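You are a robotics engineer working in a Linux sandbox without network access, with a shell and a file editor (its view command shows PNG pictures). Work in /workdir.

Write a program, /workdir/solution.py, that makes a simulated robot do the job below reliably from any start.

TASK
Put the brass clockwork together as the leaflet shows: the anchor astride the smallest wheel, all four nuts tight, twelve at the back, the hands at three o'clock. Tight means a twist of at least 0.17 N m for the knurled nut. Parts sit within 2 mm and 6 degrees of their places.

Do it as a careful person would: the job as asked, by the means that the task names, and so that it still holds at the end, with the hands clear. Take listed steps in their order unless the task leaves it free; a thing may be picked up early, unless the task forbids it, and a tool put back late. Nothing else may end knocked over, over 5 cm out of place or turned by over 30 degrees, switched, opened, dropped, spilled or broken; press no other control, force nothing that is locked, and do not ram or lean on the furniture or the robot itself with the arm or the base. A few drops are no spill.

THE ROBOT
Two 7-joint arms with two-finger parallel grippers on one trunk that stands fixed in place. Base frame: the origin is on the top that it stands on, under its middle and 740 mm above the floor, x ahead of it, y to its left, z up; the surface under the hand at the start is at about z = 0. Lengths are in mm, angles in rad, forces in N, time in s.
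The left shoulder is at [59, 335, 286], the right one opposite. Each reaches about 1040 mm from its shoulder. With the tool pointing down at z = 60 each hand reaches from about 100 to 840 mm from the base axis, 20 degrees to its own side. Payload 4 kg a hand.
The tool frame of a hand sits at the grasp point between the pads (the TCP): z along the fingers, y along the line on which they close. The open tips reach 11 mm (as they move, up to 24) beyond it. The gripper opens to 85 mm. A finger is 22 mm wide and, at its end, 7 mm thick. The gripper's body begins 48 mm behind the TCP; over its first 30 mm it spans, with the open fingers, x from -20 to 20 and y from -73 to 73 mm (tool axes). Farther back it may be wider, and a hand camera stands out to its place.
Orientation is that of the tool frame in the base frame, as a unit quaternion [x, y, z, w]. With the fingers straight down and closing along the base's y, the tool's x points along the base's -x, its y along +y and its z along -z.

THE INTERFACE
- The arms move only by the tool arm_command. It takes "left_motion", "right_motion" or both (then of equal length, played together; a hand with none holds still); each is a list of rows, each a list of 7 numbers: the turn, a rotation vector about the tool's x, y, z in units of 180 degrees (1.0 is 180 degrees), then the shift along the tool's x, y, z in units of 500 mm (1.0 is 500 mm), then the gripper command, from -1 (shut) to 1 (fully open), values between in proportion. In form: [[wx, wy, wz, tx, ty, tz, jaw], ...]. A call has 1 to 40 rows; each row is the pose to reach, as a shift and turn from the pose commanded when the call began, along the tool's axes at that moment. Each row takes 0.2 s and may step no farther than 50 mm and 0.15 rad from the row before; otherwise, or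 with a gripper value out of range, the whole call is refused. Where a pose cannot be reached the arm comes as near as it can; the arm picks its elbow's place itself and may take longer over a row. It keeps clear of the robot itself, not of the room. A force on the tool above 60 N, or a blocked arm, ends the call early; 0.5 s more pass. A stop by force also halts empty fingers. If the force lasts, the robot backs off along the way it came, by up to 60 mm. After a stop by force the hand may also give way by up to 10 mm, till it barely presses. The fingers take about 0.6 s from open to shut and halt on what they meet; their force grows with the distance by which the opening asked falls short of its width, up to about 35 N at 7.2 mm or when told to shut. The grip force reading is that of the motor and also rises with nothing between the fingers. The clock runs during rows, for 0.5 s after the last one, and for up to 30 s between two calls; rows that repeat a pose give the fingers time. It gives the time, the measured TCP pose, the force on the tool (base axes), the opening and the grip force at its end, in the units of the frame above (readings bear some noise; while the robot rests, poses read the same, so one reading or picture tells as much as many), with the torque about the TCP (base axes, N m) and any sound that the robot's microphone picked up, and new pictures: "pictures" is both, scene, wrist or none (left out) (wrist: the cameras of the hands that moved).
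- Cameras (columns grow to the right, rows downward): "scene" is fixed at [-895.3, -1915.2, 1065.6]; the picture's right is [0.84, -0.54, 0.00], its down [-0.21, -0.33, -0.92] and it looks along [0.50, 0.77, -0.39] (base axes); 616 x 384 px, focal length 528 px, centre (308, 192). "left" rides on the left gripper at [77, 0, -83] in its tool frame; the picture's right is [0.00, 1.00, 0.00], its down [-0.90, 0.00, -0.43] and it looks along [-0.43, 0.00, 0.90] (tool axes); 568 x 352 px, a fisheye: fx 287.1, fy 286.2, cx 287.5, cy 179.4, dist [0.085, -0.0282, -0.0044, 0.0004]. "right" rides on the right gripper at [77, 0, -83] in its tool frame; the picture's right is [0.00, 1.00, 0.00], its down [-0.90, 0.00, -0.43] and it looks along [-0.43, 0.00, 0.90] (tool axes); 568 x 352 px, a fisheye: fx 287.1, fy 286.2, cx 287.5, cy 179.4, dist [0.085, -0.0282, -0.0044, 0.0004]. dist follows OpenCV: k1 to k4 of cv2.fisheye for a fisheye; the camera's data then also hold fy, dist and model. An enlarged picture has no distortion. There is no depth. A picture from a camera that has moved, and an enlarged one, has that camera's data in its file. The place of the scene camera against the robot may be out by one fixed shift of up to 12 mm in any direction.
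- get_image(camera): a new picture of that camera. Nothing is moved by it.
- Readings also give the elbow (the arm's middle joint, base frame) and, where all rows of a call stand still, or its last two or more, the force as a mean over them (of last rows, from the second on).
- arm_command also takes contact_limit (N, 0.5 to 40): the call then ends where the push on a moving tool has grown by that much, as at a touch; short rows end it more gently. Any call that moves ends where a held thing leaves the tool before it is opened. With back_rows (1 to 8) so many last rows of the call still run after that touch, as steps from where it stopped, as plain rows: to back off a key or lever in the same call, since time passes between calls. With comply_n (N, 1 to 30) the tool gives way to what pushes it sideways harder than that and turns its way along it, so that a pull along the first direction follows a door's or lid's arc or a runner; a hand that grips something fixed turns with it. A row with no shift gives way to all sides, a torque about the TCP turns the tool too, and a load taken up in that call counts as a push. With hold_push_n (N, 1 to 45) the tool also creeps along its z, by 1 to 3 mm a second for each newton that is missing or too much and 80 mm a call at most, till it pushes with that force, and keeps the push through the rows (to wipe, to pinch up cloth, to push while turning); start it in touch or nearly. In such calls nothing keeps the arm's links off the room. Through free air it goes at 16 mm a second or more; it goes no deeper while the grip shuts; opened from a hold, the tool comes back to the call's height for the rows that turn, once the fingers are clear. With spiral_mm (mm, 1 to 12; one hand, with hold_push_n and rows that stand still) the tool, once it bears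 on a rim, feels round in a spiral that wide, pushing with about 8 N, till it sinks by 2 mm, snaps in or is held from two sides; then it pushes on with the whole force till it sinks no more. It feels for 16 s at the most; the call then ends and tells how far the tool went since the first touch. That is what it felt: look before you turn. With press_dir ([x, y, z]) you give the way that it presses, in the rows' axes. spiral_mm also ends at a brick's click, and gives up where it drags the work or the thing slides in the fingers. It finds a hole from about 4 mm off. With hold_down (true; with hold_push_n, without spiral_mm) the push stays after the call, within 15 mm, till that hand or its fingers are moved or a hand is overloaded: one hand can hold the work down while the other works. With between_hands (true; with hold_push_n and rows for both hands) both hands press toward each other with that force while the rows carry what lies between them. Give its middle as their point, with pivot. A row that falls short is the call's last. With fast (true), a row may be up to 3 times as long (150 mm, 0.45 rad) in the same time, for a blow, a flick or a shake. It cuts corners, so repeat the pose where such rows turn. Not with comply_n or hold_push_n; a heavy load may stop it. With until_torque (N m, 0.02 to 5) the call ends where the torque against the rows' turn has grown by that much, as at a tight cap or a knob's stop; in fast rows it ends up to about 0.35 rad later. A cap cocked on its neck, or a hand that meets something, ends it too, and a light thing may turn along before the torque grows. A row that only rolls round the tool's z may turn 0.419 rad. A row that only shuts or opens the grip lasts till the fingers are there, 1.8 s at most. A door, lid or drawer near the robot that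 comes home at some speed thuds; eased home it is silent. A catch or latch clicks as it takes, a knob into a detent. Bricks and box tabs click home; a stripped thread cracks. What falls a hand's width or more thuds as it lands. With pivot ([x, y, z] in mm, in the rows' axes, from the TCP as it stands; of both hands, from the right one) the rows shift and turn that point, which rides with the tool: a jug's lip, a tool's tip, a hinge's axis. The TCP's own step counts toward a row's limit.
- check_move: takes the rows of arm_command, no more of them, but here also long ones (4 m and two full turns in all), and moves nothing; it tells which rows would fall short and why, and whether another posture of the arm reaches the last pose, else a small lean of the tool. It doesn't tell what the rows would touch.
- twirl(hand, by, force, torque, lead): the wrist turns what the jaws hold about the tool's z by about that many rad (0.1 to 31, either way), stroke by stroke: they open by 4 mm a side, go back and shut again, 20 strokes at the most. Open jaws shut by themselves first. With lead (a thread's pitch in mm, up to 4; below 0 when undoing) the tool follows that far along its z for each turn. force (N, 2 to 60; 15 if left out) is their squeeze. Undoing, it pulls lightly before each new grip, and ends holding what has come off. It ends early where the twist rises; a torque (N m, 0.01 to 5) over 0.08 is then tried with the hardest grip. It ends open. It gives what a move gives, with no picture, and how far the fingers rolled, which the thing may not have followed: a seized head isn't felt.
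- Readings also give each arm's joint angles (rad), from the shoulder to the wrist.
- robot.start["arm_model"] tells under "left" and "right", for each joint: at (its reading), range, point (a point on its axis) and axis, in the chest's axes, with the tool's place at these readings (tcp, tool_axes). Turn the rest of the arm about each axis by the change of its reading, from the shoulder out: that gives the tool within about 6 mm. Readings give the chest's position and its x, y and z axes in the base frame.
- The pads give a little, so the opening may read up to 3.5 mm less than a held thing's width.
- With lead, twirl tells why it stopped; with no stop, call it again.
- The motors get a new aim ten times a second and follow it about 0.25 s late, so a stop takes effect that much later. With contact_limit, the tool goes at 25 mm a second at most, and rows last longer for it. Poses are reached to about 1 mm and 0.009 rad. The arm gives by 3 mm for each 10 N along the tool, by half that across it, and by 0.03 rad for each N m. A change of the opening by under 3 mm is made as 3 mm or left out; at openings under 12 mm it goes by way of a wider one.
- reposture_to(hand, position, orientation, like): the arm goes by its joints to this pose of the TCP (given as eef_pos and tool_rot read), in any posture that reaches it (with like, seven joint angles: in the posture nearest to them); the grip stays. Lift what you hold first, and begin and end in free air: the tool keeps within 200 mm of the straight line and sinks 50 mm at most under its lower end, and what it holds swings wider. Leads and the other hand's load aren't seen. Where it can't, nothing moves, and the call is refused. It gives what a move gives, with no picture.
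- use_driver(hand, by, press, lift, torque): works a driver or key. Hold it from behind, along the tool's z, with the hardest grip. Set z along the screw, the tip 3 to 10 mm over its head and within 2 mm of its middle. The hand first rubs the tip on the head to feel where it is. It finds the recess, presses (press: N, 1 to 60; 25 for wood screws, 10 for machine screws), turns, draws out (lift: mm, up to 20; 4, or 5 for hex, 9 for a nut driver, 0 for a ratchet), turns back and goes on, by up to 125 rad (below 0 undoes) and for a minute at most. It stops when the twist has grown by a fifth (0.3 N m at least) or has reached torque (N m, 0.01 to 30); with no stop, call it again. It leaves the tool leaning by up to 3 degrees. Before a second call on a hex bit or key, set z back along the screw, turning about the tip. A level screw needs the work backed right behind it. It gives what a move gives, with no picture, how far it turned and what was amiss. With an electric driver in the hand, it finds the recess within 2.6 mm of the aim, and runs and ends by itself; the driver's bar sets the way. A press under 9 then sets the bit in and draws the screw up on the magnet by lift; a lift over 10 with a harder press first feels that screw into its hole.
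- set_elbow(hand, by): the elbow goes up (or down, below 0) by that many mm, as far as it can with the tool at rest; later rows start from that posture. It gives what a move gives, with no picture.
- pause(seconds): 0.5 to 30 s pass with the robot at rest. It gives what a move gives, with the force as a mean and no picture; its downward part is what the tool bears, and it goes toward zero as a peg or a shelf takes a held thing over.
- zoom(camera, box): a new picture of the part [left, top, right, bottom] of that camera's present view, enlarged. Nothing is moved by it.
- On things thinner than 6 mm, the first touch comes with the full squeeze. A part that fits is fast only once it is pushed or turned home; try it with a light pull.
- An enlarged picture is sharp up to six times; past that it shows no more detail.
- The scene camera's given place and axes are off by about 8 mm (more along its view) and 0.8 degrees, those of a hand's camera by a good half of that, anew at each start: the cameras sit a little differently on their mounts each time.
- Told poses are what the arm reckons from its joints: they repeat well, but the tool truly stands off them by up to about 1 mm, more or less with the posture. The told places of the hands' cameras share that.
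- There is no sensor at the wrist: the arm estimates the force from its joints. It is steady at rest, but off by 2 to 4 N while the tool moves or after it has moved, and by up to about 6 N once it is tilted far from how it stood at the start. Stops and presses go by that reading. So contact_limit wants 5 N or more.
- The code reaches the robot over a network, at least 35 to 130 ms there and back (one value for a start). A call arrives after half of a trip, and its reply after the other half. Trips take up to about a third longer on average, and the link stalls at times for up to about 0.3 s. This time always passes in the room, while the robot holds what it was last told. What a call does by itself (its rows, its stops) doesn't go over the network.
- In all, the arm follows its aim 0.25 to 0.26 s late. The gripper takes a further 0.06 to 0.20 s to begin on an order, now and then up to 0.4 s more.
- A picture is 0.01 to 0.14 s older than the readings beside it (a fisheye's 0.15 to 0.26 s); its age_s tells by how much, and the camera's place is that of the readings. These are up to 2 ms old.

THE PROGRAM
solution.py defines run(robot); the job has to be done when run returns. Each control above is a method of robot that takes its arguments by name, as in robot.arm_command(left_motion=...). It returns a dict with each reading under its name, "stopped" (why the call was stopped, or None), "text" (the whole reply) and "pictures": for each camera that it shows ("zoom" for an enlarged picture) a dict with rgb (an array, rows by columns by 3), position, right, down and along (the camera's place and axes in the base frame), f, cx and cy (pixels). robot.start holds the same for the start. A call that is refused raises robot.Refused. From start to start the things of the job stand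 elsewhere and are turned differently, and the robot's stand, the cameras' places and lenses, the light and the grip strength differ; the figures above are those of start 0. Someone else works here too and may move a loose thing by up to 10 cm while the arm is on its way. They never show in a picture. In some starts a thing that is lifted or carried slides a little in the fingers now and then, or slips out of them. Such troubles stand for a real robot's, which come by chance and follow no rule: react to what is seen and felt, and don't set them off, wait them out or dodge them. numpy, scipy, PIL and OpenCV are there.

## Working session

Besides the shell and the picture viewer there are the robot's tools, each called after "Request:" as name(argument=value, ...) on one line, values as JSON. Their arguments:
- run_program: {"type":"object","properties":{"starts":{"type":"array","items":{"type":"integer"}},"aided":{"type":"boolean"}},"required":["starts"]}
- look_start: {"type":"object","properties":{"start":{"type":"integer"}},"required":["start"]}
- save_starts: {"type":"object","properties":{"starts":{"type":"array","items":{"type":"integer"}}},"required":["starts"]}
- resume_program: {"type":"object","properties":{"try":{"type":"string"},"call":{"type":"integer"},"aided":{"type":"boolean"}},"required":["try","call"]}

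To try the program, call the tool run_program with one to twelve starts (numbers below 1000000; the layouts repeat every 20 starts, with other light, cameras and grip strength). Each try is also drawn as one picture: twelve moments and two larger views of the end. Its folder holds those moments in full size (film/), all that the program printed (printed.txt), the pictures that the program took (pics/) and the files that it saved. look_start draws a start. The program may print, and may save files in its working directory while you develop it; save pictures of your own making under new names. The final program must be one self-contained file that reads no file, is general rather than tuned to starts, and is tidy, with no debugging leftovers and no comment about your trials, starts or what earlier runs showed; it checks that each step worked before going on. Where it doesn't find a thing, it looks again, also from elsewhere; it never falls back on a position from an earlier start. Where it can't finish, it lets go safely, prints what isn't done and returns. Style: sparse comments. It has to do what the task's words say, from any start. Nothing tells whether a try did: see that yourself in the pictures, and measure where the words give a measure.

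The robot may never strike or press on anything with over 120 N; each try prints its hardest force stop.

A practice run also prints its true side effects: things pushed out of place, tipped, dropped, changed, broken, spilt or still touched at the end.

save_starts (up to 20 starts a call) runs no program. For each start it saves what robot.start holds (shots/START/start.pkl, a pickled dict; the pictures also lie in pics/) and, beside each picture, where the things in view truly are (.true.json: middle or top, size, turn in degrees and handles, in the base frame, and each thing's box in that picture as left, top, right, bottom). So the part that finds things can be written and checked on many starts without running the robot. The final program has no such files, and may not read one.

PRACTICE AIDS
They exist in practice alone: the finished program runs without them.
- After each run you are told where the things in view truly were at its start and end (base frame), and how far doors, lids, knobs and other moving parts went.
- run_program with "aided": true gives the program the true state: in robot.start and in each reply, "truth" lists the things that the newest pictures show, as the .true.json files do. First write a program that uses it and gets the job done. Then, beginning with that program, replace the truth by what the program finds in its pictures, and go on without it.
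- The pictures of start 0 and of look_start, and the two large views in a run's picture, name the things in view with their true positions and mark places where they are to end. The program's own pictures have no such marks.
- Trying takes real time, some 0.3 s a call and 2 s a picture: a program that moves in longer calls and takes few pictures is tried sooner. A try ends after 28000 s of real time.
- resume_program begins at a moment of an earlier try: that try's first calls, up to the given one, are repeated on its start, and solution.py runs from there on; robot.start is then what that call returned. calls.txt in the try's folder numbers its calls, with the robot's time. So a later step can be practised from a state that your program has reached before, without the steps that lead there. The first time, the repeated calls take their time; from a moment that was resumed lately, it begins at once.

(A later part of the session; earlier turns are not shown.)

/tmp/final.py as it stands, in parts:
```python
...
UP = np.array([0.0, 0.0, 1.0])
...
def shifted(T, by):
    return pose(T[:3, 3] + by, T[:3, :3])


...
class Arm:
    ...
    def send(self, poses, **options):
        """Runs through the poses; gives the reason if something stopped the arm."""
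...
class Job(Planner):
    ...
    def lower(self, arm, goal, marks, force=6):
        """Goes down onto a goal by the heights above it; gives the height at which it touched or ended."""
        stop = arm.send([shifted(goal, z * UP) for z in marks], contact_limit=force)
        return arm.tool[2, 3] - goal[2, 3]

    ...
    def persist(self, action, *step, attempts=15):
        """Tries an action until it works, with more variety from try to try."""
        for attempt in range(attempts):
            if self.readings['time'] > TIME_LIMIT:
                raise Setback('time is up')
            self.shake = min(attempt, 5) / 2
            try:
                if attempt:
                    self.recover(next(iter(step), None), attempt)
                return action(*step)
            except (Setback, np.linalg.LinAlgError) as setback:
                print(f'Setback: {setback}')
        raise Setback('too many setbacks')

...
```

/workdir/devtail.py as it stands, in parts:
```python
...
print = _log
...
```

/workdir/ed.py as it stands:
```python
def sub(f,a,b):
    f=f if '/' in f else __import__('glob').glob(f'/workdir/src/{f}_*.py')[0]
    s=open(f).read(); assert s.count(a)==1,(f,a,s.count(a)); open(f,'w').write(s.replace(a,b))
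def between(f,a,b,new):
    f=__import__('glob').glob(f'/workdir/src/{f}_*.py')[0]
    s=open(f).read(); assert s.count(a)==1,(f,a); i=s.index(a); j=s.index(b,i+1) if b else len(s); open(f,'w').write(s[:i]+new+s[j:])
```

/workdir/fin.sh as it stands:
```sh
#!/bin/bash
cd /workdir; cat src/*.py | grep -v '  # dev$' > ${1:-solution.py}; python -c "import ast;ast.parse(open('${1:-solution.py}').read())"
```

```bash
cd /workdir && cat devtail.py x_main.py | head -120; cat /tmp/mk_all.out; ls -la /tmp/m_* | tail -30
```

```text
# ---- dev hooks
import pickle as _pk, time as _time, traceback as _tb
np.set_printoptions(precision=2, suppress=True, linewidth=200)
_B = [None]; _N = [0]
def _log(*a):
    t = _B[0].arms[0].readings['time'] if _B[0] else 0
    with open('log.txt', 'a') as f:
        f.write(f'{t:6.1f} {_time.time() - _T0:5.0f} ' + ' '.join(str(x) for x in a) + '\n')
_T0 = _time.time()
_say = print
print = _log
_init = Bench.__init__
def _i(self, robot):
    _init(self, robot); _B[0] = self
Bench.__init__ = _i
_zoom = Arm.zoom
def _z(self, box):
    picture = self.robot.zoom(camera=self.side, box=[float(x) for x in box])['pictures']['zoom']
    b = _B[0]; _N[0] += 1
    import sys
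    who = [f.name for f in _tb.extract_stack()[:-1] if f.name not in ('look', 'look_wide', 'look_at', '<listcomp>')][-1]
    d = dict(picture={**picture, 'rgb': cv2.imencode('.png', picture['rgb'])[1]}, side=self.side, who=who, readings={k: v for k, v in self.readings.items() if k not in ('pictures', 'truth')},
             arms=[(a.mount, a.gains, a.width, b.things.index(a.load) if a.load in b.things else None, a.load_in_tool) for a in b.arms],
             things=[(t.kind.name, t.T, t.seated) for t in b.things], scores=[t.score for t in b.things], outline=b.outline, wall=b.wall[1][1] if b.wall else None)
    _pk.dump(d, open(f'v{_N[0]:03d}.pkl', 'wb'))
    _log(f'   [v{_N[0]:03d} {who} {self.side}]')
    return View(picture, told_camera(picture) @ self.mount, self.gains, self.hand()[:1])
Arm.zoom = _z
def show(b):
    for t in b.things:
        print(f'  {t.kind.name:13s}', t.middle.round(1), 'yaw %.0f tilt %.0f' % (np.degrees(heading(t.T[:3, 0])), np.degrees(tilt_of(t.T))), 'score %.2f' % getattr(t, 'score', 0))
def checkpoint(b, name):
    _pk.dump(dict(arms=[(a.mount, a.gains, a.width, b.things.index(a.load) if a.load in b.things else None, a.load_in_tool, a.camera_in_tool) for a in b.arms],
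                  things=[(t.kind.name, t.T, t.seated, t.oriented) for t in b.things], outline=b.outline, wall=b.wall[1][1], arm_model=b.arms[0].robot.start['arm_model'],
                  pictures={a.side: {**a.lens, 'rgb': np.zeros(a.lens['rgb'].shape[:2] + (0,))} for a in b.arms},
                  steps=[b.things.index(s.part) if s.part in b.things else None for s in b.steps], scores=[t.score for t in b.things],
                  widths=[a.load_width for a in b.arms], state=[(s.screwed, s.done) for s in b.steps]), open(f'ck_{name}.pkl', 'wb'))
    print(f'== checkpoint {name} after call {_C[0]}')
_C = [0]
class _Count:
    def __init__(s, r): s._r = r; s.start = r.start; s.Refused = r.Refused
    def __getattr__(s, n):
        f = getattr(s._r, n)
        def g(**k):
            _C[0] += 1
            return f(**k)
        return g
def restore(robot, blob):
    d = _pk.loads(blob); robot.start = dict(robot.start); robot.start['arm_model'] = d['arm_model']; robot.start['pictures'] = d['pictures']
    b = Job(robot); K = {k.name: k for k in [*PARTS, BLOCK, TRAY, REST]}
    for name, T, seated, oriented in d['things']:
        t = Thing(K[name], T); t.seated, t.oriented = seated, oriented; b.things.append(t)
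    for a, (m, g, w, l, H, c) in zip(b.arms, d['arms']):
        a.mount, a.gains, a.width, a.load, a.load_in_tool, a.camera_in_tool = m, g, w, (None if l is None else b.things[l]), H, c
    b.outline = d['outline']; b.wall = [(LEAFLET, d['wall'] @ LEAFLET_LEAN), (WALL, d['wall'])]
    for s, k in zip(b.steps, d['steps']): s.part = None if k is None else b.things[k]
    for t, x in zip(b.things, d.get('scores', ())): t.score = x
    for a, x in zip(b.arms, d.get('widths', ())): a.load_width = x
    for s, x in zip(b.steps, d.get('state', ())): s.screwed, s.done = x
    b.home = b.one(BLOCK).middle
    return b
_send = Arm.send
def _s(self, poses, **options):
    start = self.tool
    stop = _send(self, poses, **options)
    if stop and not options:
        _log('   !!', self.side, stop, '| from', self.polar(start), 'to', self.polar(poses[-1]), 'got', self.polar(self.tool), 'joints', self.reading('joint angles'), 'elbow', self.reading('elbow'),
             'model elbow', self.joints(self.tool)[0].round(), self.readings['text'][:200].replace('\n', ' '))
    return stop
Arm.send = _s
_call = Arm.call
def _c(self, name, **a):
    try:
        return _call(self, name, **a)
    except Refusal as e:
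        _log('   !!', self.side, e, self.polar(self.tool), a.get('position')); raise
Arm.call = _c
_move = Arm.move
def _m(self, goal):
    g0 = gap(self.tool, goal)
    _move(self, goal)
    if VERBOSE: _log('      move', g0 * [1, 1, 1, 1e3, 1e3, 1e3], '->', gap(self.tool, goal) * [1, 1, 1, 1e3, 1e3, 1e3])
Arm.move = _m
VERBOSE = False

def run(robot):
    robot = _Count(robot)
    try:
        if BLOB:
            b = restore(robot, BLOB); _C[0] = CALLS
            globals().get('PRE', lambda b: 0)(b)
        else:
            b = Job(robot)
            b.persist(b.prepare, attempts=8)
            show(b)
            checkpoint(b, 'S')
        try:
            if not any(s.done for s in b.steps):
                with contextlib.suppress(Setback):
                    b.persist(b.face_leaflet, attempts=6)
            for n, step in enumerate(b.steps[:LAST]):
                if not step.done and n not in SKIP:
                    checkpoint(b, n)
                    b.do(step)
            checkpoint(b, LAST)
            _say('ALL DONE')
        except Setback as e:
            print('Giving up', e); _say('GAVE UP', step.kind.name, e)
        b.stand_down()
    except Exception:
        print(_tb.format_exc()); _say(_tb.format_exc()[-100:])
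-rw-r--r-- 1 agent agent   0 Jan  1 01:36 /tmp/m_start110.txt
-rw-r--r-- 1 agent agent  54 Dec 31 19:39 /tmp/m_start113.txt
-rw-r--r-- 1 agent agent 105 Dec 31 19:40 /tmp/m_start114.txt
-rw-r--r-- 1 agent agent  54 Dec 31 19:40 /tmp/m_start115.txt
-rw-r--r-- 1 agent agent  54 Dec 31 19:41 /tmp/m_start116.txt
-rw-r--r-- 1 agent agent  54 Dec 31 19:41 /tmp/m_start117.txt
-rw-r--r-- 1 agent agent  54 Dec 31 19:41 /tmp/m_start136.txt
-rw-r--r-- 1 agent agent  53 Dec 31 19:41 /tmp/m_start60.txt
-rw-r--r-- 1 agent agent  53 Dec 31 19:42 /tmp/m_start61.txt
-rw-r--r-- 1 agent agent  53 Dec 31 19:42 /tmp/m_start62.txt
-rw-r--r-- 1 agent agent  53 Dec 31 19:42 /tmp/m_start63.txt
-rw-r--r-- 1 agent agent  53 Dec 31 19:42 /tmp/m_start64.txt
-rw-r--r-- 1 agent agent  53 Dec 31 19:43 /tmp/m_start65.txt
-rw-r--r-- 1 agent agent  53 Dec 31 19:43 /tmp/m_start66.txt
-rw-r--r-- 1 agent agent  98 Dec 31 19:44 /tmp/m_start67.txt
-rw-r--r-- 1 agent agent  53 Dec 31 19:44 /tmp/m_start68.txt
-rw-r--r-- 1 agent agent  53 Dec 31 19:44 /tmp/m_start69.txt
-rw-r--r-- 1 agent agent  53 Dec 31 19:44 /tmp/m_start70.txt
-rw-r--r-- 1 agent agent  53 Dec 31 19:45 /tmp/m_start71.txt
-rw-r--r-- 1 agent agent  53 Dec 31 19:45 /tmp/m_start73.txt
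-rw-r--r-- 1 agent agent 104 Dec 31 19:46 /tmp/m_start74.txt
-rw-r--r-- 1 agent agent  53 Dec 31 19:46 /tmp/m_start75.txt
-rw-r--r-- 1 agent agent  53 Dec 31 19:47 /tmp/m_start76.txt
-rw-r--r-- 1 agent agent 114 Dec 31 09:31 /tmp/m_start77.txt
-rw-r--r-- 1 agent agent  53 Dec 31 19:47 /tmp/m_start78.txt
-rw-r--r-- 1 agent agent  53 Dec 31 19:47 /tmp/m_start79.txt
-rw-r--r-- 1 agent agent  77 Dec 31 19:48 /tmp/m_start87.txt
-rw-r--r-- 1 agent agent  53 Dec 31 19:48 /tmp/m_start91.txt
-rw-r--r-- 1 agent agent  53 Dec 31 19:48 /tmp/m_start92.txt
-rw-r--r-- 1 agent agent  32 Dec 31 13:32 /tmp/m_start96.txt
```

```bash
cd /workdir && python - <<'E'
from ed import *
sub('i',"""        stop = arm.send([shifted(goal, z * UP) for z in marks], contact_limit=force)
        print('lowered', bool(stop), gap""","""        arm.send([shifted(goal, z * UP) for z in marks], contact_limit=force)
        print('lowered', gap""")
sub('i',"except (Setback, np.linalg.LinAlgError) as setback:","except (Setback, ValueError, cv2.error) as setback:")
E
./fin.sh /tmp/final.py; python unused.py /tmp/final.py; awk 'length>122{print FILENAME":"FNR": "length}' /tmp/final.py | wc -l; python -c "
import numpy as np; print(issubclass(np.linalg.LinAlgError,ValueError))"; sleep 500; cat /tmp/mk_all.out
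```

```text
unused def run
lines 2208 longest 130 over 125: 8
20
True
```

```bash
cd /workdir; cat /tmp/mk_all.out; cat /tmp/q18a.out /tmp/q18n.out 2>/dev/null; ps aux | grep -E 'mock|q18' | grep -v grep | head -5; diff <(./fin.sh /tmp/final2.py; cat /tmp/final2.py) /tmp/final.py | head
```

```text
## cks/start102/ck_S.pkl done cpu 88 sim 643 relays 1
## cks/start103/ck_S.pkl done cpu 71 sim 563 relays 2
## cks/start105/ck_S.pkl done cpu 61 sim 590 relays 1
## cks/start106/ck_S.pkl FAILED nut cpu 81 sim 411 relays 1
    == 13 Setback: no grip on the nut
## cks/start107/ck_S.pkl done cpu 77 sim 677 relays 2
    == 4 tipped at 1.57
## cks/start108/ck_S.pkl done cpu 72 sim 677 relays 3
## cks/start110/ck_S.pkl done cpu 43 sim 591 relays 1
    == 3 handed over escape wheel [283.  16. 169.]
## cks/start113/ck_S.pkl done cpu 36 sim 554 relays 1
## cks/start114/ck_S.pkl done cpu 84 sim 674 relays 3
    == 3 handed over escape wheel [388. -20. 126.]
## cks/start115/ck_S.pkl done cpu 79 sim 733 relays 5
## cks/start116/ck_S.pkl done cpu 59 sim 598 relays 0
## cks/start117/ck_S.pkl done cpu 32 sim 533 relays 1
## cks/start136/ck_S.pkl done cpu 53 sim 597 relays 0
## cks/start60/ck_S.pkl done cpu 46 sim 581 relays 2
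## cks/start61/ck_S.pkl done cpu 42 sim 568 relays 2
## cks/start62/ck_S.pkl done cpu 56 sim 646 relays 1
## cks/start63/ck_S.pkl done cpu 47 sim 564 relays 2
## cks/start64/ck_S.pkl done cpu 33 sim 523 relays 0
## cks/start65/ck_S.pkl done cpu 41 sim 591 relays 1
## cks/start66/ck_S.pkl done cpu 41 sim 580 relays 3
## cks/start67/ck_S.pkl done cpu 56 sim 642 relays 1
    == 4 handed over anchor [398.  22. 128.]
## cks/start68/ck_S.pkl done cpu 66 sim 680 relays 3
## cks/start69/ck_S.pkl done cpu 37 sim 594 relays 3
## cks/start70/ck_S.pkl done cpu 33 sim 540 relays 0
## cks/start71/ck_S.pkl done cpu 62 sim 693 relays 3
## cks/start73/ck_S.pkl done cpu 33 sim 561 relays 1
## cks/start74/ck_S.pkl done cpu 63 sim 669 relays 3
    == 3 handed over escape wheel [390. -18. 128.]
## cks/start75/ck_S.pkl done cpu 65 sim 720 relays 5
## cks/start76/ck_S.pkl done cpu 44 sim 600 relays 0
## cks/start78/ck_S.pkl done cpu 29 sim 556 relays 2
## cks/start79/ck_S.pkl done cpu 28 sim 568 relays 1
## cks/start87/ck_S.pkl done cpu 45 sim 674 relays 2
    == 4 tipped at 1.57
## cks/start91/ck_S.pkl done cpu 55 sim 697 relays 3
## cks/start92/ck_S.pkl done cpu 34 sim 566 relays 2
0 60 FAILED cpu 11 landed [ 76. 242.  14.] tilt 1.57 | Setback: no grip on the anchor | Setback: no grip on the anchor | Setback: no grip on the anchor | Setback: no grip on the anchor | Setback: no grip on the anchor
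1 103 ok cpu 10 landed [235. 256.  22.] tilt 1.57 | right False lean 1.80 tool 0.23 | landed [145.  78.  12.] tilt 1.57 | left False lean 1.35 tool 0.22 | left True lean 0.00 tool 0.00
2 105 ok cpu 3 landed [233. 396.  12.] tilt 1.57 | left False lean 2.24 tool 0.67 | handed over [397. 101. 129.]
3 113 ok cpu 1 landed [186. 380.  10.] tilt 1.12 | left True lean 0.15 tool 0.97
4 69 ok cpu 5 landed [920.  38.  17.] tilt 2.34 | right False lean 2.54 tool 0.77 | handed over [401. 162. 172.]
5 110 ok cpu 5 landed [291. 236.  20.] tilt 1.57 | left False lean 1.35 tool 0.22 | left True lean 0.00 tool 0.00
6 115 ok cpu 3 landed [202. 406.  12.] tilt 1.57 | left False lean 2.24 tool 0.67 | handed over [397. 101. 129.]
7 60 ok cpu 4 landed [138. 115.  14.] tilt 1.57 | left False lean 1.35 tool 0.22 | left True lean 0.00 tool 0.00
8 103 ok cpu 5 landed [132. 364.  10.] tilt 1.12 | left False lean 0.45 tool 1.09 | left True lean 0.00 tool 0.00
9 105 ok cpu 4 landed [217. 177.  17.] tilt 2.34 | left False lean 2.54 tool 0.20 | handed over [401.  94. 117.]
10 113 FAILED cpu 8 landed [129. 434.  12.] tilt 1.57 | Setback: no grip on the anchor | Setback: no grip on the anchor | Setback: no grip on the anchor | Setback: no grip on the anchor | Setback: no grip on the anchor
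11 69 FAILED cpu 6 landed [940.  52.  14.] tilt 1.57 | Setback: no grip on the anchor | Setback: no grip on the anchor | Setback: no grip on the anchor | Setback: no grip on the anchor | Setback: no grip on the anchor
12 110 ok cpu 4 landed [271. 449.  14.] tilt 1.57 | left False lean 1.35 tool 0.22 | left True lean 0.00 tool 0.00
13 115 ok cpu 4 landed [358.  86.  18.] tilt 1.12 | left False lean 0.45 tool 0.67 | left True lean 0.00 tool 0.00
14 60 ok cpu 4 landed [ 11. 175.  17.] tilt 2.34 | left False lean 1.34 tool 1.00 | left True lean 0.00 tool 0.00
15 103 ok cpu 3 landed [213. 231.  20.] tilt 1.57 | left False lean 1.34 tool 0.44 | handed over [ 283. -146.  123.]
16 105 ok cpu 3 landed [288. 406.  14.] tilt 1.57 | left False lean 1.94 tool 0.37 | handed over [530. -22. 125.]
17 113 ok cpu 3 landed [215. 212.  14.] tilt 1.57 | right False lean 1.79 tool 0.22 | handed over [ 379. -119.  129.]
18 69 ok cpu 3 landed [947.  14.  10.] tilt 1.12 | right False lean 1.94 tool 0.82 | handed over [516.  31. 120.]
19 110 ok cpu 4 landed [275. 275.  25.] tilt 2.34 | left False lean 1.34 tool 1.01 | left True lean 0.00 tool 0.00
0 60 ok cpu 13 landed [ 116. -114.    6.] tilt 3.14 | left False lean 1.79 tool 1.35 | Setback: no free way for the left arm | landed [129.  60.   6.] tilt 0.00 | Setback: the needs another grip | right True lean 0.00 tool 0.00
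1 103 ok cpu 11 landed [ 292. -122.   13.] tilt 1.57 | left False lean 1.35 tool 0.38 | right True lean 0.00 tool 0.00
2 105 ok cpu 39 landed [ 118. -174.    6.] tilt 3.14 | Setback: there is no room to look | Setback: there is no room to look | Setback: there is no room to look | Setback: there is no room to look | left False lean 2.09 tool 1.05 | landed [ 102. -144.   13.] tilt 1.57 | left False lean 1.20 tool 0.39 | right True lean 0.00 tool 0.00
3 113 ok cpu 9 landed [ 222. -119.   13.] tilt 1.57 | right False lean 1.20 tool 0.40 | right True lean 0.00 tool 0.00
4 69 ok cpu 15 landed [ 411. -100.    6.] tilt 3.14 | right False lean 2.84 tool 0.30 | landed [524. 198.  13.] tilt 1.57 | left False lean 1.20 tool 0.39 | left True lean 0.00 tool 0.00
5 110 FAILED cpu 16 landed [196. -61.  13.] tilt 1.57 | Setback: no grip on the nut | Setback: no grip on the nut | Setback: no grip on the nut | Setback: no grip on the nut | Setback: no grip on the nut
6 115 ok cpu 17 landed [  32. -109.    6.] tilt 3.14 | left False lean 2.84 tool 0.30 | landed [ 347. -451.   13.] tilt 1.57 | right False lean 1.20 tool 0.38 | right True lean 0.00 tool 0.00
7 60 ok cpu 10 landed [160. -86.  13.] tilt 1.57 | left False lean 1.35 tool 0.29 | left True lean 0.00 tool 0.00
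8 103 ok cpu 22 landed [ 233. -174.    6.] tilt 3.14 | left False lean 2.09 tool 1.05 | landed [143.  11.  13.] tilt 1.57 | right False lean 1.65 tool 0.08 | landed [ 375. -205.    6.] tilt 0.00 | right True lean 0.00 tool 0.00
9 105 FAILED cpu 16 landed [190. -67.  13.] tilt 1.57 | Setback: no grip on the nut | Setback: no grip on the nut | Setback: no grip on the nut | Setback: no grip on the nut | Setback: no grip on the nut
10 113 ok cpu 17 landed [ 209. -102.    6.] tilt 3.14 | left False lean 2.84 tool 0.30 | landed [ 489. -144.   13.] tilt 1.57 | right False lean 1.20 tool 0.39 | right True lean 0.00 tool 0.00
11 69 ok cpu 9 landed [399. -43.  13.] tilt 1.57 | left False lean 0.90 tool 0.67 | left True lean 0.00 tool 0.00
12 110 ok cpu 16 landed [199. -96.   6.] tilt 3.14 | left False lean 2.84 tool 0.30 | landed [ 204. -202.   13.] tilt 1.57 | left False lean 1.35 tool 0.33 | left True lean 0.00 tool 0.00
13 115 ok cpu 12 landed [ 161. -109.   13.] tilt 1.57 | right False lean 1.50 tool 0.17 | landed [ 382. -451.    6.] tilt 0.00 | right True lean 0.00 tool 0.00
```

```bash
cd /workdir && ./fin.sh && rm -rf src_038 && cp -r src src_038 && cp solution.py final_038.py && grep -c '# dev' solution.py; grep -n -E 'open\(|pickle|truth' solution.py; python -c "
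import solution; print(solution.run)"; rm -rf __pycache__
```

```text
0
<function run at 0x7fbb5c7fc720>
```

Request:
run_program(starts=[197,198,199,180,182,186,187,193,196,181,183,185])

```text
start 197: the program ran to its end; ended at 3383 s after 1411 calls; force stops 0; side effects: none; picture: runs/038_start197/film.png
truly, at the start (base frame, mm): movement block middle [550.0, 30.0, 46.0], turned 180.0 degrees; great wheel middle [729.0, -98.0, 25.0], turned -84.0 degrees; centre wheel middle [831.0, -219.0, 25.0], turned 27.0 degrees; third wheel middle [742.0, 59.0, 33.0], turned 86.0 degrees; escape wheel middle [836.0, 99.0, 33.0], turned 62.0 degrees; anchor middle [850.0, 194.0, 33.0], turned -65.0 degrees; pillar middle [353.0, 323.0, 26.0], turned 78.0 degrees; pillar middle [236.0, 91.0, 26.0], turned 82.0 degrees; pillar middle [516.0, 164.0, 26.0], turned -136.0 degrees; pillar middle [295.0, 177.0, 26.0], turned 44.0 degrees; front plate middle [319.0, -104.0, 27.0], turned 106.0 degrees; clock face middle [540.0, -150.0, 7.0], turned -176.0 degrees; hour hand middle [646.0, -134.0, 5.0], turned -63.0 degrees; minute hand middle [760.0, -186.0, 5.0], turned -172.0 degrees; knurled nut middle [533.0, 236.0, 6.0], turned 72.0 degrees; knurled nut middle [430.0, 207.0, 6.0], turned -139.0 degrees
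truly, at the end (base frame, mm): movement block middle [550.0, 30.0, 46.0], turned 180.0 degrees; great wheel middle [532.0, 60.0, 61.0], turned -120.0 degrees; centre wheel middle [831.0, -219.0, 25.0], turned 27.0 degrees; third wheel middle [742.0, 59.0, 33.0], turned 86.0 degrees; escape wheel middle [836.0, 99.0, 33.0], turned 62.0 degrees; anchor middle [850.0, 194.0, 33.0], turned -65.0 degrees; pillar middle [353.0, 323.0, 26.0], turned 78.0 degrees; pillar middle [236.0, 91.0, 26.0], turned 82.0 degrees; pillar middle [516.0, 164.0, 26.0], turned -136.0 degrees; pillar middle [295.0, 177.0, 26.0], turned 44.0 degrees; front plate middle [319.0, -104.0, 27.0], turned 106.0 degrees; clock face middle [540.0, -150.0, 7.0], turned -176.0 degrees; hour hand middle [646.0, -134.0, 5.0], turned -63.0 degrees; minute hand middle [760.0, -186.0, 5.0], turned -172.0 degrees; knurled nut middle [533.0, 236.0, 6.0], turned 72.0 degrees; knurled nut middle [430.0, 207.0, 6.0], turned -139.0 degrees
Setback: the great wheel left the fingers
Viewpoint given up: no free way for the left arm
Viewpoint given up: no free way for the left arm
Setback: the great wheel is nowhere in sight
Setback: the great wheel is nowhere in sight
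Setback: the great wheel is nowhere in sight
Viewpoint given up: no free way for the left arm
Viewpoint given up: no free way for the left arm
Viewpoint given up: no free way for the left arm
Setback: the great wheel is nowhere in sight
Setback: the great wheel is nowhere in sight
Setback: the great wheel is nowhere in sight
Setback: the great wheel is nowhere in sight
Setback: the great wheel is nowhere in sight
Setback: the great wheel is nowhere in sight
Viewpoint given up: no free way for the left arm
Viewpoint given up: no free way for the left arm
Viewpoint given up: no free way for the left arm
Setback: the great wheel is nowhere in sight
Setback: the great wheel is nowhere in sight
Viewpoint given up: no free way for the left arm
Viewpoint given up: no free way for the left arm
Viewpoint given up: no free way for the left arm
Setback: the great wheel is nowhere in sight
Setback: the great wheel is nowhere in sight
Setback: the great wheel is nowhere in sight
Giving up: too many setbacks
Not done: great wheel, centre wheel, third wheel, escape wheel, anchor, pillar, pillar, pillar, pillar, front plate, nut, nut, nut, nut, dial, hour hand, minute hand

start 198: the program ran to its end; ended at 1731 s after 520 calls; force stops 0; side effects: none; picture: runs/038_start198/film.png
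truly, at the start (base frame, mm): movement block middle [540.0, 34.0, 46.0], turned 177.0 degrees; great wheel middle [725.0, 94.0, 33.0], turned 164.0 degrees; centre wheel middle [856.0, -139.0, 25.0], turned -12.0 degrees; third wheel middle [714.0, 220.0, 33.0], turned 103.0 degrees; escape wheel middle [806.0, 203.0, 33.0], turned -70.0 degrees; anchor middle [888.0, 117.0, 33.0], turned 112.0 degrees; pillar middle [221.0, 73.0, 26.0], turned 125.0 degrees; pillar middle [563.0, 206.0, 26.0], turned -54.0 degrees; pillar middle [468.0, 272.0, 26.0], turned -130.0 degrees; pillar middle [130.0, 75.0, 26.0], turned -174.0 degrees; front plate middle [248.0, -94.0, 27.0], turned -85.0 degrees; clock face middle [501.0, -154.0, 7.0], turned -101.0 degrees; hour hand middle [658.0, -187.0, 5.0], turned -157.0 degrees; minute hand middle [721.0, -44.0, 5.0], turned -40.0 degrees; knurled nut middle [396.0, 107.0, 6.0], turned -106.0 degrees; knurled nut middle [395.0, 174.0, 6.0], turned -167.0 degrees
truly, at the end (base frame, mm): movement block middle [539.0, 34.0, 46.0], turned 177.0 degrees; great wheel middle [569.0, 67.0, 53.0], turned 162.0 degrees; centre wheel middle [540.0, 34.0, 53.0], turned 26.0 degrees; third wheel middle [505.0, 16.0, 53.0], turned 101.0 degrees; escape wheel middle [527.0, -9.0, 53.0], turned -109.0 degrees; anchor middle [556.0, -16.0, 53.0], turned 167.0 degrees; pillar middle [608.0, 96.0, 54.0], turned 153.0 degrees; pillar middle [470.0, -28.0, 54.0], turned -13.0 degrees; pillar middle [601.0, -35.0, 54.0], turned -147.0 degrees; pillar middle [477.0, 104.0, 54.0], turned -101.0 degrees; front plate middle [540.0, 34.0, 97.0], turned -4.0 degrees; clock face middle [540.0, 35.0, 88.0], turned 176.0 degrees; hour hand middle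 [526.0, 35.0, 100.0], turned 86.0 degrees; minute hand middle [538.0, 11.0, 109.0], turned 176.0 degrees; knurled nut middle [469.0, -28.0, 88.0], turned -111.0 degrees; knurled nut middle [601.0, -36.0, 88.0], turned -179.0 degrees
The clockwork is together.

start 199: the program ran to its end; ended at 1643 s after 544 calls; force stops 0; side effects: none; picture: runs/038_start199/film.png
truly, at the start (base frame, mm): movement block middle [327.0, 90.0, 46.0], turned -93.0 degrees; great wheel middle [499.0, 189.0, 25.0], turned -62.0 degrees; centre wheel middle [449.0, 417.0, 23.0], turned 43.0 degrees; third wheel middle [216.0, 273.0, 20.0], turned 33.0 degrees; escape wheel middle [314.0, 382.0, 33.0], turned 66.0 degrees; anchor middle [289.0, 545.0, 25.0], turned 16.0 degrees; pillar middle [90.0, 103.0, 26.0], turned -176.0 degrees; pillar middle [199.0, -118.0, 26.0], turned -142.0 degrees; pillar middle [34.0, -205.0, 26.0], turned 98.0 degrees; pillar middle [192.0, 128.0, 26.0], turned 171.0 degrees; front plate middle [399.0, -217.0, 26.0], turned 164.0 degrees; clock face middle [505.0, 23.0, 7.0], turned -92.0 degrees; hour hand middle [482.0, 257.0, 5.0], turned -99.0 degrees; minute hand middle [499.0, 312.0, 5.0], turned 95.0 degrees; knurled nut middle [166.0, 40.0, 6.0], turned -89.0 degrees; knurled nut middle [308.0, -77.0, 6.0], turned 82.0 degrees
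truly, at the end (base frame, mm): movement block middle [326.0, 90.0, 46.0], turned -93.0 degrees; great wheel middle [292.0, 120.0, 53.0], turned -78.0 degrees; centre wheel middle [326.0, 90.0, 53.0], turned -33.0 degrees; third wheel middle [343.0, 57.0, 53.0], turned 71.0 degrees; escape wheel middle [369.0, 79.0, 53.0], turned 86.0 degrees; anchor middle [376.0, 106.0, 53.0], turned -104.0 degrees; pillar middle [395.0, 152.0, 54.0], turned -164.0 degrees; pillar middle [263.0, 159.0, 54.0], turned -115.0 degrees; pillar middle [256.0, 28.0, 54.0], turned 126.0 degrees; pillar middle [388.0, 21.0, 54.0], turned -177.0 degrees; front plate middle [326.0, 90.0, 97.0], turned 177.0 degrees; clock face middle [326.0, 90.0, 88.0], turned -93.0 degrees; hour hand middle [325.0, 76.0, 100.0], turned 177.0 degrees; minute hand middle [349.0, 89.0, 109.0], turned -93.0 degrees; knurled nut middle [395.0, 152.0, 88.0], turned -69.0 degrees; knurled nut middle [388.0, 20.0, 88.0], turned 64.0 degrees
Setback: the third wheel is not where it was
Setback: the nut is not where it was
The clockwork is together.

start 180: the program ran to its end; ended at 1664 s after 560 calls; force stops 0; side effects: none; picture: runs/038_start180/film.png
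truly, at the start (base frame, mm): movement block middle [331.0, -4.0, 46.0], turned -91.0 degrees; great wheel middle [406.0, 210.0, 33.0], turned 145.0 degrees; centre wheel middle [384.0, 341.0, 33.0], turned -122.0 degrees; third wheel middle [248.0, 155.0, 20.0], turned -113.0 degrees; escape wheel middle [285.0, 252.0, 33.0], turned 20.0 degrees; anchor middle [52.0, 236.0, 25.0], turned -143.0 degrees; pillar middle [149.0, -53.0, 26.0], turned -173.0 degrees; pillar middle [120.0, -379.0, 26.0], turned 42.0 degrees; pillar middle [249.0, -262.0, 26.0], turned 98.0 degrees; pillar middle [341.0, -153.0, 26.0], turned 146.0 degrees; front plate middle [475.0, -246.0, 27.0], turned -80.0 degrees; clock face middle [507.0, 36.0, 7.0], turned -91.0 degrees; hour hand middle [536.0, 142.0, 5.0], turned 94.0 degrees; minute hand middle [520.0, 263.0, 5.0], turned -69.0 degrees; knurled nut middle [93.0, -26.0, 6.0], turned -23.0 degrees; knurled nut middle [90.0, -119.0, 6.0], turned 59.0 degrees
truly, at the end (base frame, mm): movement block middle [330.0, -3.0, 46.0], turned -91.0 degrees; great wheel middle [296.0, 25.0, 53.0], turned 134.0 degrees; centre wheel middle [330.0, -4.0, 53.0], turned -165.0 degrees; third wheel middle [350.0, -37.0, 53.0], turned -106.0 degrees; escape wheel middle [374.0, -13.0, 53.0], turned -16.0 degrees; anchor middle [379.0, 15.0, 53.0], turned -101.0 degrees; pillar middle [397.0, 62.0, 53.0], turned 171.0 degrees; pillar middle [264.0, -68.0, 54.0], turned 131.0 degrees; pillar middle [266.0, 64.0, 54.0], turned 127.0 degrees; pillar middle [395.0, -71.0, 53.0], turned 112.0 degrees; front plate middle [330.0, -3.0, 97.0], turned -91.0 degrees; clock face middle [331.0, -4.0, 88.0], turned -91.0 degrees; hour hand middle [330.0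, -18.0, 100.0], turned 179.0 degrees; minute hand middle [354.0, -4.0, 109.0], turned -91.0 degrees; knurled nut middle [397.0, 62.0, 88.0], turned -42.0 degrees; knurled nut middle [263.0, -68.0, 88.0], turned 62.0 degrees
The clockwork is together.

start 182: the program ran to its end; ended at 1674 s after 545 calls; force stops 0; side effects: none; picture: runs/038_start182/film.png
truly, at the start (base frame, mm): movement block middle [324.0, -85.0, 46.0], turned 87.0 degrees; great wheel middle [418.0, 91.0, 30.0], turned 60.0 degrees; centre wheel middle [389.0, 280.0, 23.0], turned 19.0 degrees; third wheel middle [260.0, 88.0, 33.0], turned -90.0 degrees; escape wheel middle [117.0, 38.0, 25.0], turned -129.0 degrees; anchor middle [320.0, 256.0, 33.0], turned 28.0 degrees; pillar middle [66.0, -98.0, 26.0], turned -17.0 degrees; pillar middle [170.0, -476.0, 26.0], turned 71.0 degrees; pillar middle [243.0, -429.0, 26.0], turned 14.0 degrees; pillar middle [104.0, -158.0, 26.0], turned 12.0 degrees; front plate middle [384.0, -456.0, 24.0], turned -83.0 degrees; clock face middle [511.0, -123.0, 7.0], turned -1.0 degrees; hour hand middle [510.0, 7.0, 5.0], turned -177.0 degrees; minute hand middle [501.0, 105.0, 5.0], turned -178.0 degrees; knurled nut middle [221.0, -252.0, 6.0], turned -68.0 degrees; knurled nut middle [299.0, -293.0, 6.0], turned 77.0 degrees
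truly, at the end (base frame, mm): movement block middle [323.0, -83.0, 46.0], turned -91.0 degrees; great wheel middle [289.0, -54.0, 53.0], turned 0.0 degrees; centre wheel middle [324.0, -83.0, 53.0], turned 45.0 degrees; third wheel middle [343.0, -117.0, 53.0], turned -106.0 degrees; escape wheel middle [367.0, -93.0, 53.0], turned -136.0 degrees; anchor middle [372.0, -65.0, 53.0], turned -101.0 degrees; pillar middle [257.0, -148.0, 54.0], turned 84.0 degrees; pillar middle [259.0, -16.0, 54.0], turned -1.0 degrees; pillar middle [388.0, -150.0, 54.0], turned -81.0 degrees; front plate middle [323.0, -82.0, 97.0], turned -91.0 degrees; clock face middle [324.0, -82.0, 88.0], turned -91.0 degrees; hour hand middle [323.0, -96.0, 100.0], turned 180.0 degrees; minute hand middle [347.0, -83.0, 109.0], turned -91.0 degrees; knurled nut middle [389.0, -150.0, 88.0], turned -65.0 degrees; knurled nut middle [390.0, -18.0, 88.0], turned 108.0 degrees; knurled nut middle [257.0, -148.0, 88.0], turned 166.0 degrees
The clockwork is together.

start 186: the program ran to its end; ended at 1680 s after 563 calls; force stops 0; side effects: none; picture: runs/038_start186/film.png
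truly, at the start (base frame, mm): movement block middle [538.0, 178.0, 46.0], turned -3.0 degrees; great wheel middle [721.0, -42.0, 33.0], turned 137.0 degrees; centre wheel middle [865.0, -39.0, 33.0], turned 109.0 degrees; third wheel middle [718.0, 66.0, 33.0], turned -11.0 degrees; escape wheel middle [717.0, 228.0, 25.0], turned 57.0 degrees; anchor middle [798.0, 197.0, 25.0], turned 170.0 degrees; pillar middle [163.0, -5.0, 26.0], turned 12.0 degrees; pillar middle [217.0, 22.0, 26.0], turned 76.0 degrees; pillar middle [248.0, -186.0, 26.0], turned -161.0 degrees; pillar middle [542.0, 24.0, 26.0], turned -96.0 degrees; front plate middle [340.0, -51.0, 27.0], turned -177.0 degrees; clock face middle [563.0, -144.0, 7.0], turned 177.0 degrees; hour hand middle [693.0, -152.0, 5.0], turned -144.0 degrees; minute hand middle [863.0, -125.0, 5.0], turned -114.0 degrees; knurled nut middle [479.0, 12.0, 6.0], turned 177.0 degrees; knurled nut middle [383.0, 125.0, 6.0], turned 177.0 degrees
truly, at the end (base frame, mm): movement block middle [538.0, 178.0, 46.0], turned 179.0 degrees; great wheel middle [567.0, 212.0, 53.0], turned 164.0 degrees; centre wheel middle [538.0, 178.0, 53.0], turned 104.0 degrees; third wheel middle [504.0, 159.0, 53.0], turned 0.0 degrees; escape wheel middle [528.0, 135.0, 53.0], turned 44.0 degrees; anchor middle [556.0, 129.0, 53.0], turned 169.0 degrees; pillar middle [604.0, 243.0, 54.0], turned 72.0 degrees; pillar middle [603.0, 112.0, 54.0], turned 81.0 degrees; pillar middle [472.0, 245.0, 54.0], turned -102.0 degrees; pillar middle [470.0, 112.0, 54.0], turned -38.0 degrees; front plate middle [539.0, 177.0, 97.0], turned -91.0 degrees; clock face middle [539.0, 178.0, 88.0], turned 179.0 degrees; hour hand middle [524.0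, 177.0, 100.0], turned 90.0 degrees; minute hand middle [538.0, 154.0, 109.0], turned 179.0 degrees; knurled nut middle [604.0, 243.0, 88.0], turned 178.0 degrees; knurled nut middle [603.0, 111.0, 88.0], turned 156.0 degrees
Viewpoint given up: no free way for the left arm
Setback: the third wheel is not where it was
Setback: the nut is not where it was
The clockwork is together.

start 187: the program ran to its end; ended at 1703 s after 565 calls; force stops 0; side effects: none; picture: runs/038_start187/film.png
truly, at the start (base frame, mm): movement block middle [165.0, 87.0, 46.0], turned -178.0 degrees; great wheel middle [289.0, 307.0, 33.0], turned -60.0 degrees; centre wheel middle [312.0, 518.0, 25.0], turned 116.0 degrees; third wheel middle [149.0, 249.0, 33.0], turned 142.0 degrees; escape wheel middle [193.0, 353.0, 33.0], turned -104.0 degrees; anchor middle [187.0, 481.0, 11.0], turned 28.0 degrees; pillar middle [181.0, -113.0, 26.0], turned 126.0 degrees; pillar middle [196.0, -50.0, 26.0], turned 168.0 degrees; pillar middle [239.0, -352.0, 26.0], turned -136.0 degrees; pillar middle [465.0, 59.0, 26.0], turned 165.0 degrees; front plate middle [372.0, -224.0, 25.0], turned -64.0 degrees; clock face middle [368.0, 114.0, 7.0], turned -80.0 degrees; hour hand middle [480.0, 234.0, 5.0], turned -87.0 degrees; minute hand middle [447.0, 338.0, 5.0], turned -47.0 degrees; knurled nut middle [307.0, 13.0, 6.0], turned -83.0 degrees; knurled nut middle [238.0, -55.0, 6.0], turned -105.0 degrees
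truly, at the end (base frame, mm): movement block middle [189.0, 103.0, 46.0], turned -91.0 degrees; great wheel middle [155.0, 131.0, 53.0], turned -91.0 degrees; centre wheel middle [190.0, 103.0, 53.0], turned -1.0 degrees; third wheel middle [208.0, 70.0, 53.0], turned -106.0 degrees; escape wheel middle [233.0, 93.0, 53.0], turned -60.0 degrees; anchor middle [238.0, 121.0, 53.0], turned -102.0 degrees; pillar middle [256.0, 168.0, 54.0], turned 126.0 degrees; pillar middle [254.0, 36.0, 54.0], turned -176.0 degrees; pillar middle [122.0, 38.0, 53.0], turned -106.0 degrees; pillar middle [124.0, 170.0, 54.0], turned 179.0 degrees; front plate middle [189.0, 104.0, 97.0], turned -1.0 degrees; clock face middle [190.0, 103.0, 88.0], turned -91.0 degrees; hour hand middle [189.0, 89.0, 100.0], turned 180.0 degrees; minute hand middle [213.0, 104.0, 109.0], turned -91.0 degrees; knurled nut middle [254.0, 36.0, 88.0], turned -129.0 degrees; knurled nut middle [257.0, 168.0, 88.0], turned -100.0 degrees
The clockwork is together.

start 193: the program ran to its end; ended at 1559 s after 507 calls; force stops 0; side effects: none; picture: runs/038_start193/film.png
truly, at the start (base frame, mm): movement block middle [311.0, 82.0, 46.0], turned -91.0 degrees; great wheel middle [403.0, 306.0, 33.0], turned -98.0 degrees; centre wheel middle [432.0, 484.0, 25.0], turned -115.0 degrees; third wheel middle [291.0, 298.0, 33.0], turned -34.0 degrees; escape wheel middle [152.0, 286.0, 25.0], turned -71.0 degrees; anchor middle [163.0, 423.0, 25.0], turned 95.0 degrees; pillar middle [149.0, 216.0, 26.0], turned 171.0 degrees; pillar middle [297.0, -120.0, 26.0], turned 170.0 degrees; pillar middle [106.0, -229.0, 26.0], turned 155.0 degrees; pillar middle [251.0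, -182.0, 26.0], turned -177.0 degrees; front plate middle [446.0, -119.0, 27.0], turned -92.0 degrees; clock face middle [497.0, 111.0, 7.0], turned -80.0 degrees; hour hand middle [454.0, 219.0, 5.0], turned -53.0 degrees; minute hand middle [509.0, 374.0, 5.0], turned -117.0 degrees; knurled nut middle [171.0, -59.0, 6.0], turned -10.0 degrees; knurled nut middle [329.0, -73.0, 6.0], turned -9.0 degrees
truly, at the end (base frame, mm): movement block middle [311.0, 82.0, 46.0], turned -91.0 degrees; great wheel middle [277.0, 111.0, 53.0], turned -166.0 degrees; centre wheel middle [311.0, 82.0, 53.0], turned -166.0 degrees; third wheel middle [331.0, 48.0, 53.0], turned -91.0 degrees; escape wheel middle [355.0, 72.0, 53.0], turned -31.0 degrees; anchor middle [360.0, 100.0, 53.0], turned -101.0 degrees; pillar middle [377.0, 147.0, 54.0], turned -129.0 degrees; pillar middle [376.0, 15.0, 54.0], turned 122.0 degrees; pillar middle [244.0, 16.0, 54.0], turned 111.0 degrees; pillar middle [245.0, 149.0, 54.0], turned -157.0 degrees; front plate middle [312.0, 82.0, 97.0], turned -91.0 degrees; clock face middle [312.0, 81.0, 88.0], turned -91.0 degrees; hour hand middle [312.0, 67.0, 100.0], turned 179.0 degrees; minute hand middle [335.0, 82.0, 109.0], turned -91.0 degrees; knurled nut middle [378.0, 147.0, 88.0], turned 23.0 degrees; knurled nut middle [376.0, 15.0, 88.0], turned -23.0 degrees
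The clockwork is together.

start 196: the program ran to its end; ended at 1655 s after 545 calls; force stops 0; side effects: none; picture: runs/038_start196/film.png
truly, at the start (base frame, mm): movement block middle [235.0, -300.0, 46.0], turned 172.0 degrees; great wheel middle [345.0, -67.0, 33.0], turned -86.0 degrees; centre wheel middle [326.0, 110.0, 25.0], turned -175.0 degrees; third wheel middle [248.0, -53.0, 33.0], turned -174.0 degrees; escape wheel middle [103.0, -108.0, 25.0], turned 0.0 degrees; anchor middle [209.0, 69.0, 33.0], turned -55.0 degrees; pillar middle [89.0, -504.0, 26.0], turned -148.0 degrees; pillar middle [240.0, -529.0, 26.0], turned -161.0 degrees; pillar middle [324.0, -658.0, 26.0], turned -62.0 degrees; pillar middle [60.0, -614.0, 26.0], turned -11.0 degrees; front plate middle [460.0, -556.0, 26.0], turned 100.0 degrees; clock face middle [463.0, -277.0, 7.0], turned -104.0 degrees; hour hand middle [486.0, -139.0, 5.0], turned -13.0 degrees; minute hand middle [469.0, -81.0, 5.0], turned -85.0 degrees; knurled nut middle [401.0, -423.0, 6.0], turned -56.0 degrees; knurled nut middle [278.0, -458.0, 6.0], turned -102.0 degrees
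truly, at the end (base frame, mm): movement block middle [302.0, -246.0, 46.0], turned -89.0 degrees; great wheel middle [266.0, -219.0, 53.0], turned -118.0 degrees; centre wheel middle [302.0, -246.0, 53.0], turned 152.0 degrees; third wheel middle [322.0, -279.0, 53.0], turned -164.0 degrees; escape wheel middle [346.0, -254.0, 53.0], turned -13.0 degrees; anchor middle [350.0, -226.0, 53.0], turned -99.0 degrees; pillar middle [367.0, -178.0, 54.0], turned -98.0 degrees; pillar middle [369.0, -311.0, 54.0], turned -125.0 degrees; pillar middle [233.0, -181.0, 54.0], turned -65.0 degrees; pillar middle [238.0, -313.0, 54.0], turned 49.0 degrees; front plate middle [302.0, -246.0, 97.0], turned 92.0 degrees; clock face middle [302.0, -246.0, 88.0], turned -88.0 degrees; hour hand middle [303.0, -261.0, 100.0], turned -178.0 degrees; minute hand middle [326.0, -246.0, 109.0], turned -88.0 degrees; knurled nut middle [369.0, -310.0, 88.0], turned -5.0 degrees; knurled nut middle [366.0, -179.0, 88.0], turned -32.0 degrees
Setback: the pillar left the fingers
The clockwork is together.

start 181: the program ran to its end; ended at 1580 s after 522 calls; force stops 0; side effects: none; picture: runs/038_start181/film.png
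truly, at the start (base frame, mm): movement block middle [279.0, -25.0, 46.0], turned -92.0 degrees; great wheel middle [290.0, 154.0, 33.0], turned -86.0 degrees; centre wheel middle [311.0, 379.0, 25.0], turned -10.0 degrees; third wheel middle [196.0, 136.0, 33.0], turned -86.0 degrees; escape wheel middle [265.0, 253.0, 33.0], turned 111.0 degrees; anchor middle [197.0, 284.0, 33.0], turned 4.0 degrees; pillar middle [138.0, -422.0, 26.0], turned 5.0 degrees; pillar middle [228.0, -181.0, 26.0], turned -154.0 degrees; pillar middle [119.0, 17.0, 26.0], turned -97.0 degrees; pillar middle [464.0, -179.0, 26.0], turned 79.0 degrees; front plate middle [274.0, -372.0, 24.0], turned 85.0 degrees; clock face middle [455.0, -40.0, 7.0], turned -90.0 degrees; hour hand middle [434.0, 152.0, 5.0], turned -50.0 degrees; minute hand middle [416.0, 274.0, 5.0], turned 9.0 degrees; knurled nut middle [265.0, -234.0, 6.0], turned -177.0 degrees; knurled nut middle [58.0, -129.0, 6.0], turned 109.0 degrees
truly, at the end (base frame, mm): movement block middle [279.0, -25.0, 46.0], turned -92.0 degrees; great wheel middle [245.0, 4.0, 53.0], turned -121.0 degrees; centre wheel middle [279.0, -24.0, 53.0], turned -47.0 degrees; third wheel middle [298.0, -58.0, 53.0], turned -107.0 degrees; escape wheel middle [323.0, -36.0, 53.0], turned 104.0 degrees; anchor middle [328.0, -7.0, 53.0], turned -102.0 degrees; pillar middle [211.0, -89.0, 54.0], turned 110.0 degrees; pillar middle [343.0, -92.0, 54.0], turned -137.0 degrees; pillar middle [346.0, 39.0, 54.0], turned -83.0 degrees; pillar middle [214.0, 43.0, 54.0], turned 125.0 degrees; front plate middle [278.0, -25.0, 97.0], turned 89.0 degrees; clock face middle [278.0, -25.0, 88.0], turned -91.0 degrees; hour hand middle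 [278.0, -39.0, 100.0], turned 179.0 degrees; minute hand middle [302.0, -26.0, 109.0], turned -91.0 degrees; knurled nut middle [343.0, -93.0, 88.0], turned 171.0 degrees; knurled nut middle [347.0, 39.0, 88.0], turned 76.0 degrees
The clockwork is together.

start 183: the program ran to its end; ended at 1634 s after 552 calls; force stops 0; side effects: none; picture: runs/038_start183/film.png
truly, at the start (base frame, mm): movement block middle [320.0, 0.0, 46.0], turned -90.0 degrees; great wheel middle [348.0, 183.0, 33.0], turned -85.0 degrees; centre wheel middle [512.0, 250.0, 25.0], turned 129.0 degrees; third wheel middle [159.0, 65.0, 25.0], turned 35.0 degrees; escape wheel middle [247.0, 242.0, 33.0], turned -85.0 degrees; anchor middle [187.0, 417.0, 25.0], turned 113.0 degrees; pillar middle [221.0, -157.0, 26.0], turned -142.0 degrees; pillar middle [166.0, -50.0, 26.0], turned 8.0 degrees; pillar middle [459.0, -80.0, 26.0], turned 168.0 degrees; pillar middle [285.0, -284.0, 26.0], turned 44.0 degrees; front plate middle [477.0, -214.0, 27.0], turned -98.0 degrees; clock face middle [503.0, 11.0, 7.0], turned -88.0 degrees; hour hand middle [442.0, 154.0, 5.0], turned 102.0 degrees; minute hand middle [490.0, 221.0, 5.0], turned -77.0 degrees; knurled nut middle [348.0, -129.0, 6.0], turned 99.0 degrees; knurled nut middle [287.0, -160.0, 6.0], turned 139.0 degrees
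truly, at the end (base frame, mm): movement block middle [320.0, 0.0, 46.0], turned -90.0 degrees; great wheel middle [285.0, 28.0, 53.0], turned -105.0 degrees; centre wheel middle [320.0, 0.0, 53.0], turned 75.0 degrees; third wheel middle [339.0, -33.0, 53.0], turned 30.0 degrees; escape wheel middle [364.0, -10.0, 53.0], turned -135.0 degrees; anchor middle [368.0, 19.0, 53.0], turned -100.0 degrees; pillar middle [254.0, 66.0, 54.0], turned -113.0 degrees; pillar middle [386.0, -66.0, 54.0], turned 37.0 degrees; pillar middle [386.0, 66.0, 54.0], turned -177.0 degrees; pillar middle [254.0, -66.0, 54.0], turned 53.0 degrees; front plate middle [321.0, 0.0, 97.0], turned -90.0 degrees; clock face middle [321.0, 0.0, 88.0], turned -91.0 degrees; hour hand middle [321.0, -15.0, 100.0], turned 180.0 degrees; minute hand middle [344.0, 0.0, 110.0], turned -90.0 degrees; knurled nut middle [386.0, -66.0, 88.0], turned 58.0 degrees; knurled nut middle [386.0, 66.0, 88.0], turned 147.0 degrees
The clockwork is together.

start 185: the program ran to its end; ended at 498 s after 242 calls; force stops 0; side effects: none; picture: runs/038_start185/film.png
truly, at the start (base frame, mm): movement block middle [306.0, 14.0, 46.0], turned -90.0 degrees; great wheel middle [413.0, 206.0, 33.0], turned -166.0 degrees; centre wheel middle [347.0, 380.0, 33.0], turned 130.0 degrees; third wheel middle [131.0, 112.0, 25.0], turned 98.0 degrees; escape wheel middle [105.0, 218.0, 25.0], turned -138.0 degrees; anchor middle [250.0, 368.0, 33.0], turned -129.0 degrees; pillar middle [127.0, 40.0, 26.0], turned -48.0 degrees; pillar middle [499.0, -94.0, 26.0], turned 118.0 degrees; pillar middle [399.0, -114.0, 26.0], turned 114.0 degrees; pillar middle [231.0, -217.0, 26.0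], turned 12.0 degrees; front plate middle [435.0, -238.0, 27.0], turned -93.0 degrees; clock face middle [498.0, 0.0, 7.0], turned -92.0 degrees; hour hand middle [507.0, 113.0, 5.0], turned 91.0 degrees; minute hand middle [533.0, 223.0, 5.0], turned 177.0 degrees; knurled nut middle [135.0, -76.0, 6.0], turned 61.0 degrees; knurled nut middle [160.0, -177.0, 6.0], turned 38.0 degrees
truly, at the end (base frame, mm): movement block middle [306.0, 14.0, 46.0], turned -90.0 degrees; great wheel middle [271.0, 41.0, 53.0], turned -165.0 degrees; centre wheel middle [307.0, 14.0, 53.0], turned 75.0 degrees; third wheel middle [327.0, -19.0, 53.0], turned 76.0 degrees; escape wheel middle [351.0, 5.0, 53.0], turned -74.0 degrees; anchor middle [475.0, 251.0, 11.0], turned 19.0 degrees; pillar middle [127.0, 40.0, 26.0], turned -48.0 degrees; pillar middle [499.0, -94.0, 26.0], turned 118.0 degrees; pillar middle [399.0, -114.0, 26.0], turned 114.0 degrees; pillar middle [231.0, -217.0, 26.0], turned 12.0 degrees; front plate middle [435.0, -238.0, 27.0], turned -93.0 degrees; clock face middle [498.0, 0.0, 7.0], turned -92.0 degrees; hour hand middle [507.0, 113.0, 5.0], turned 91.0 degrees; minute hand middle [533.0, 223.0, 5.0], turned 177.0 degrees; knurled nut middle [135.0, -76.0, 6.0], turned 61.0 degrees; knurled nut middle [160.0, -177.0, 6.0], turned 38.0 degrees
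Setback: the anchor is not where it was
Setback: the anchor left the fingers
Setback: no grip on the anchor
Setback: no grip on the anchor
Setback: no grip on the anchor
Setback: no grip on the anchor
Setback: no grip on the anchor
Setback: no grip on the anchor
Setback: no grip on the anchor
Setback: no grip on the anchor
Setback: no grip on the anchor
Setback: no grip on the anchor
Setback: no grip on the anchor
Setback: no grip on the anchor
Setback: no grip on the anchor
Giving up: too many setbacks
Not done: anchor, pillar, pillar, pillar, pillar, front plate, nut, nut, nut, nut, dial, hour hand, minute hand
```

```bash
cd /workdir; ls runs/038_start197 runs/038_start197/film; ls runs/038_start197/pics | wc -l; ls runs/038_start185/pics | tail -8; sed -n '1,5p' runs/038_start197/calls.txt
```

```text
runs/038_start197:
calls.txt
film
film.png
pics
printed.txt
solution.py

runs/038_start197/film:
00_0s.png
01_68s.png
02_174s.png
03_281s.png
04_548s.png
05_844s.png
06_1156s.png
07_1430s.png
08_1960s.png
09_2417s.png
10_3129s.png
11_3383s.png
1068
273_zoom.json
273_zoom.png
274_zoom.json
274_zoom.png
276_zoom.json
276_zoom.png
277_zoom.json
277_zoom.png
1 0.1 s zoom
2 0.4 s zoom
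3 0.5 s zoom
4 0.6 s zoom
5 10.2 s reposture_to
```

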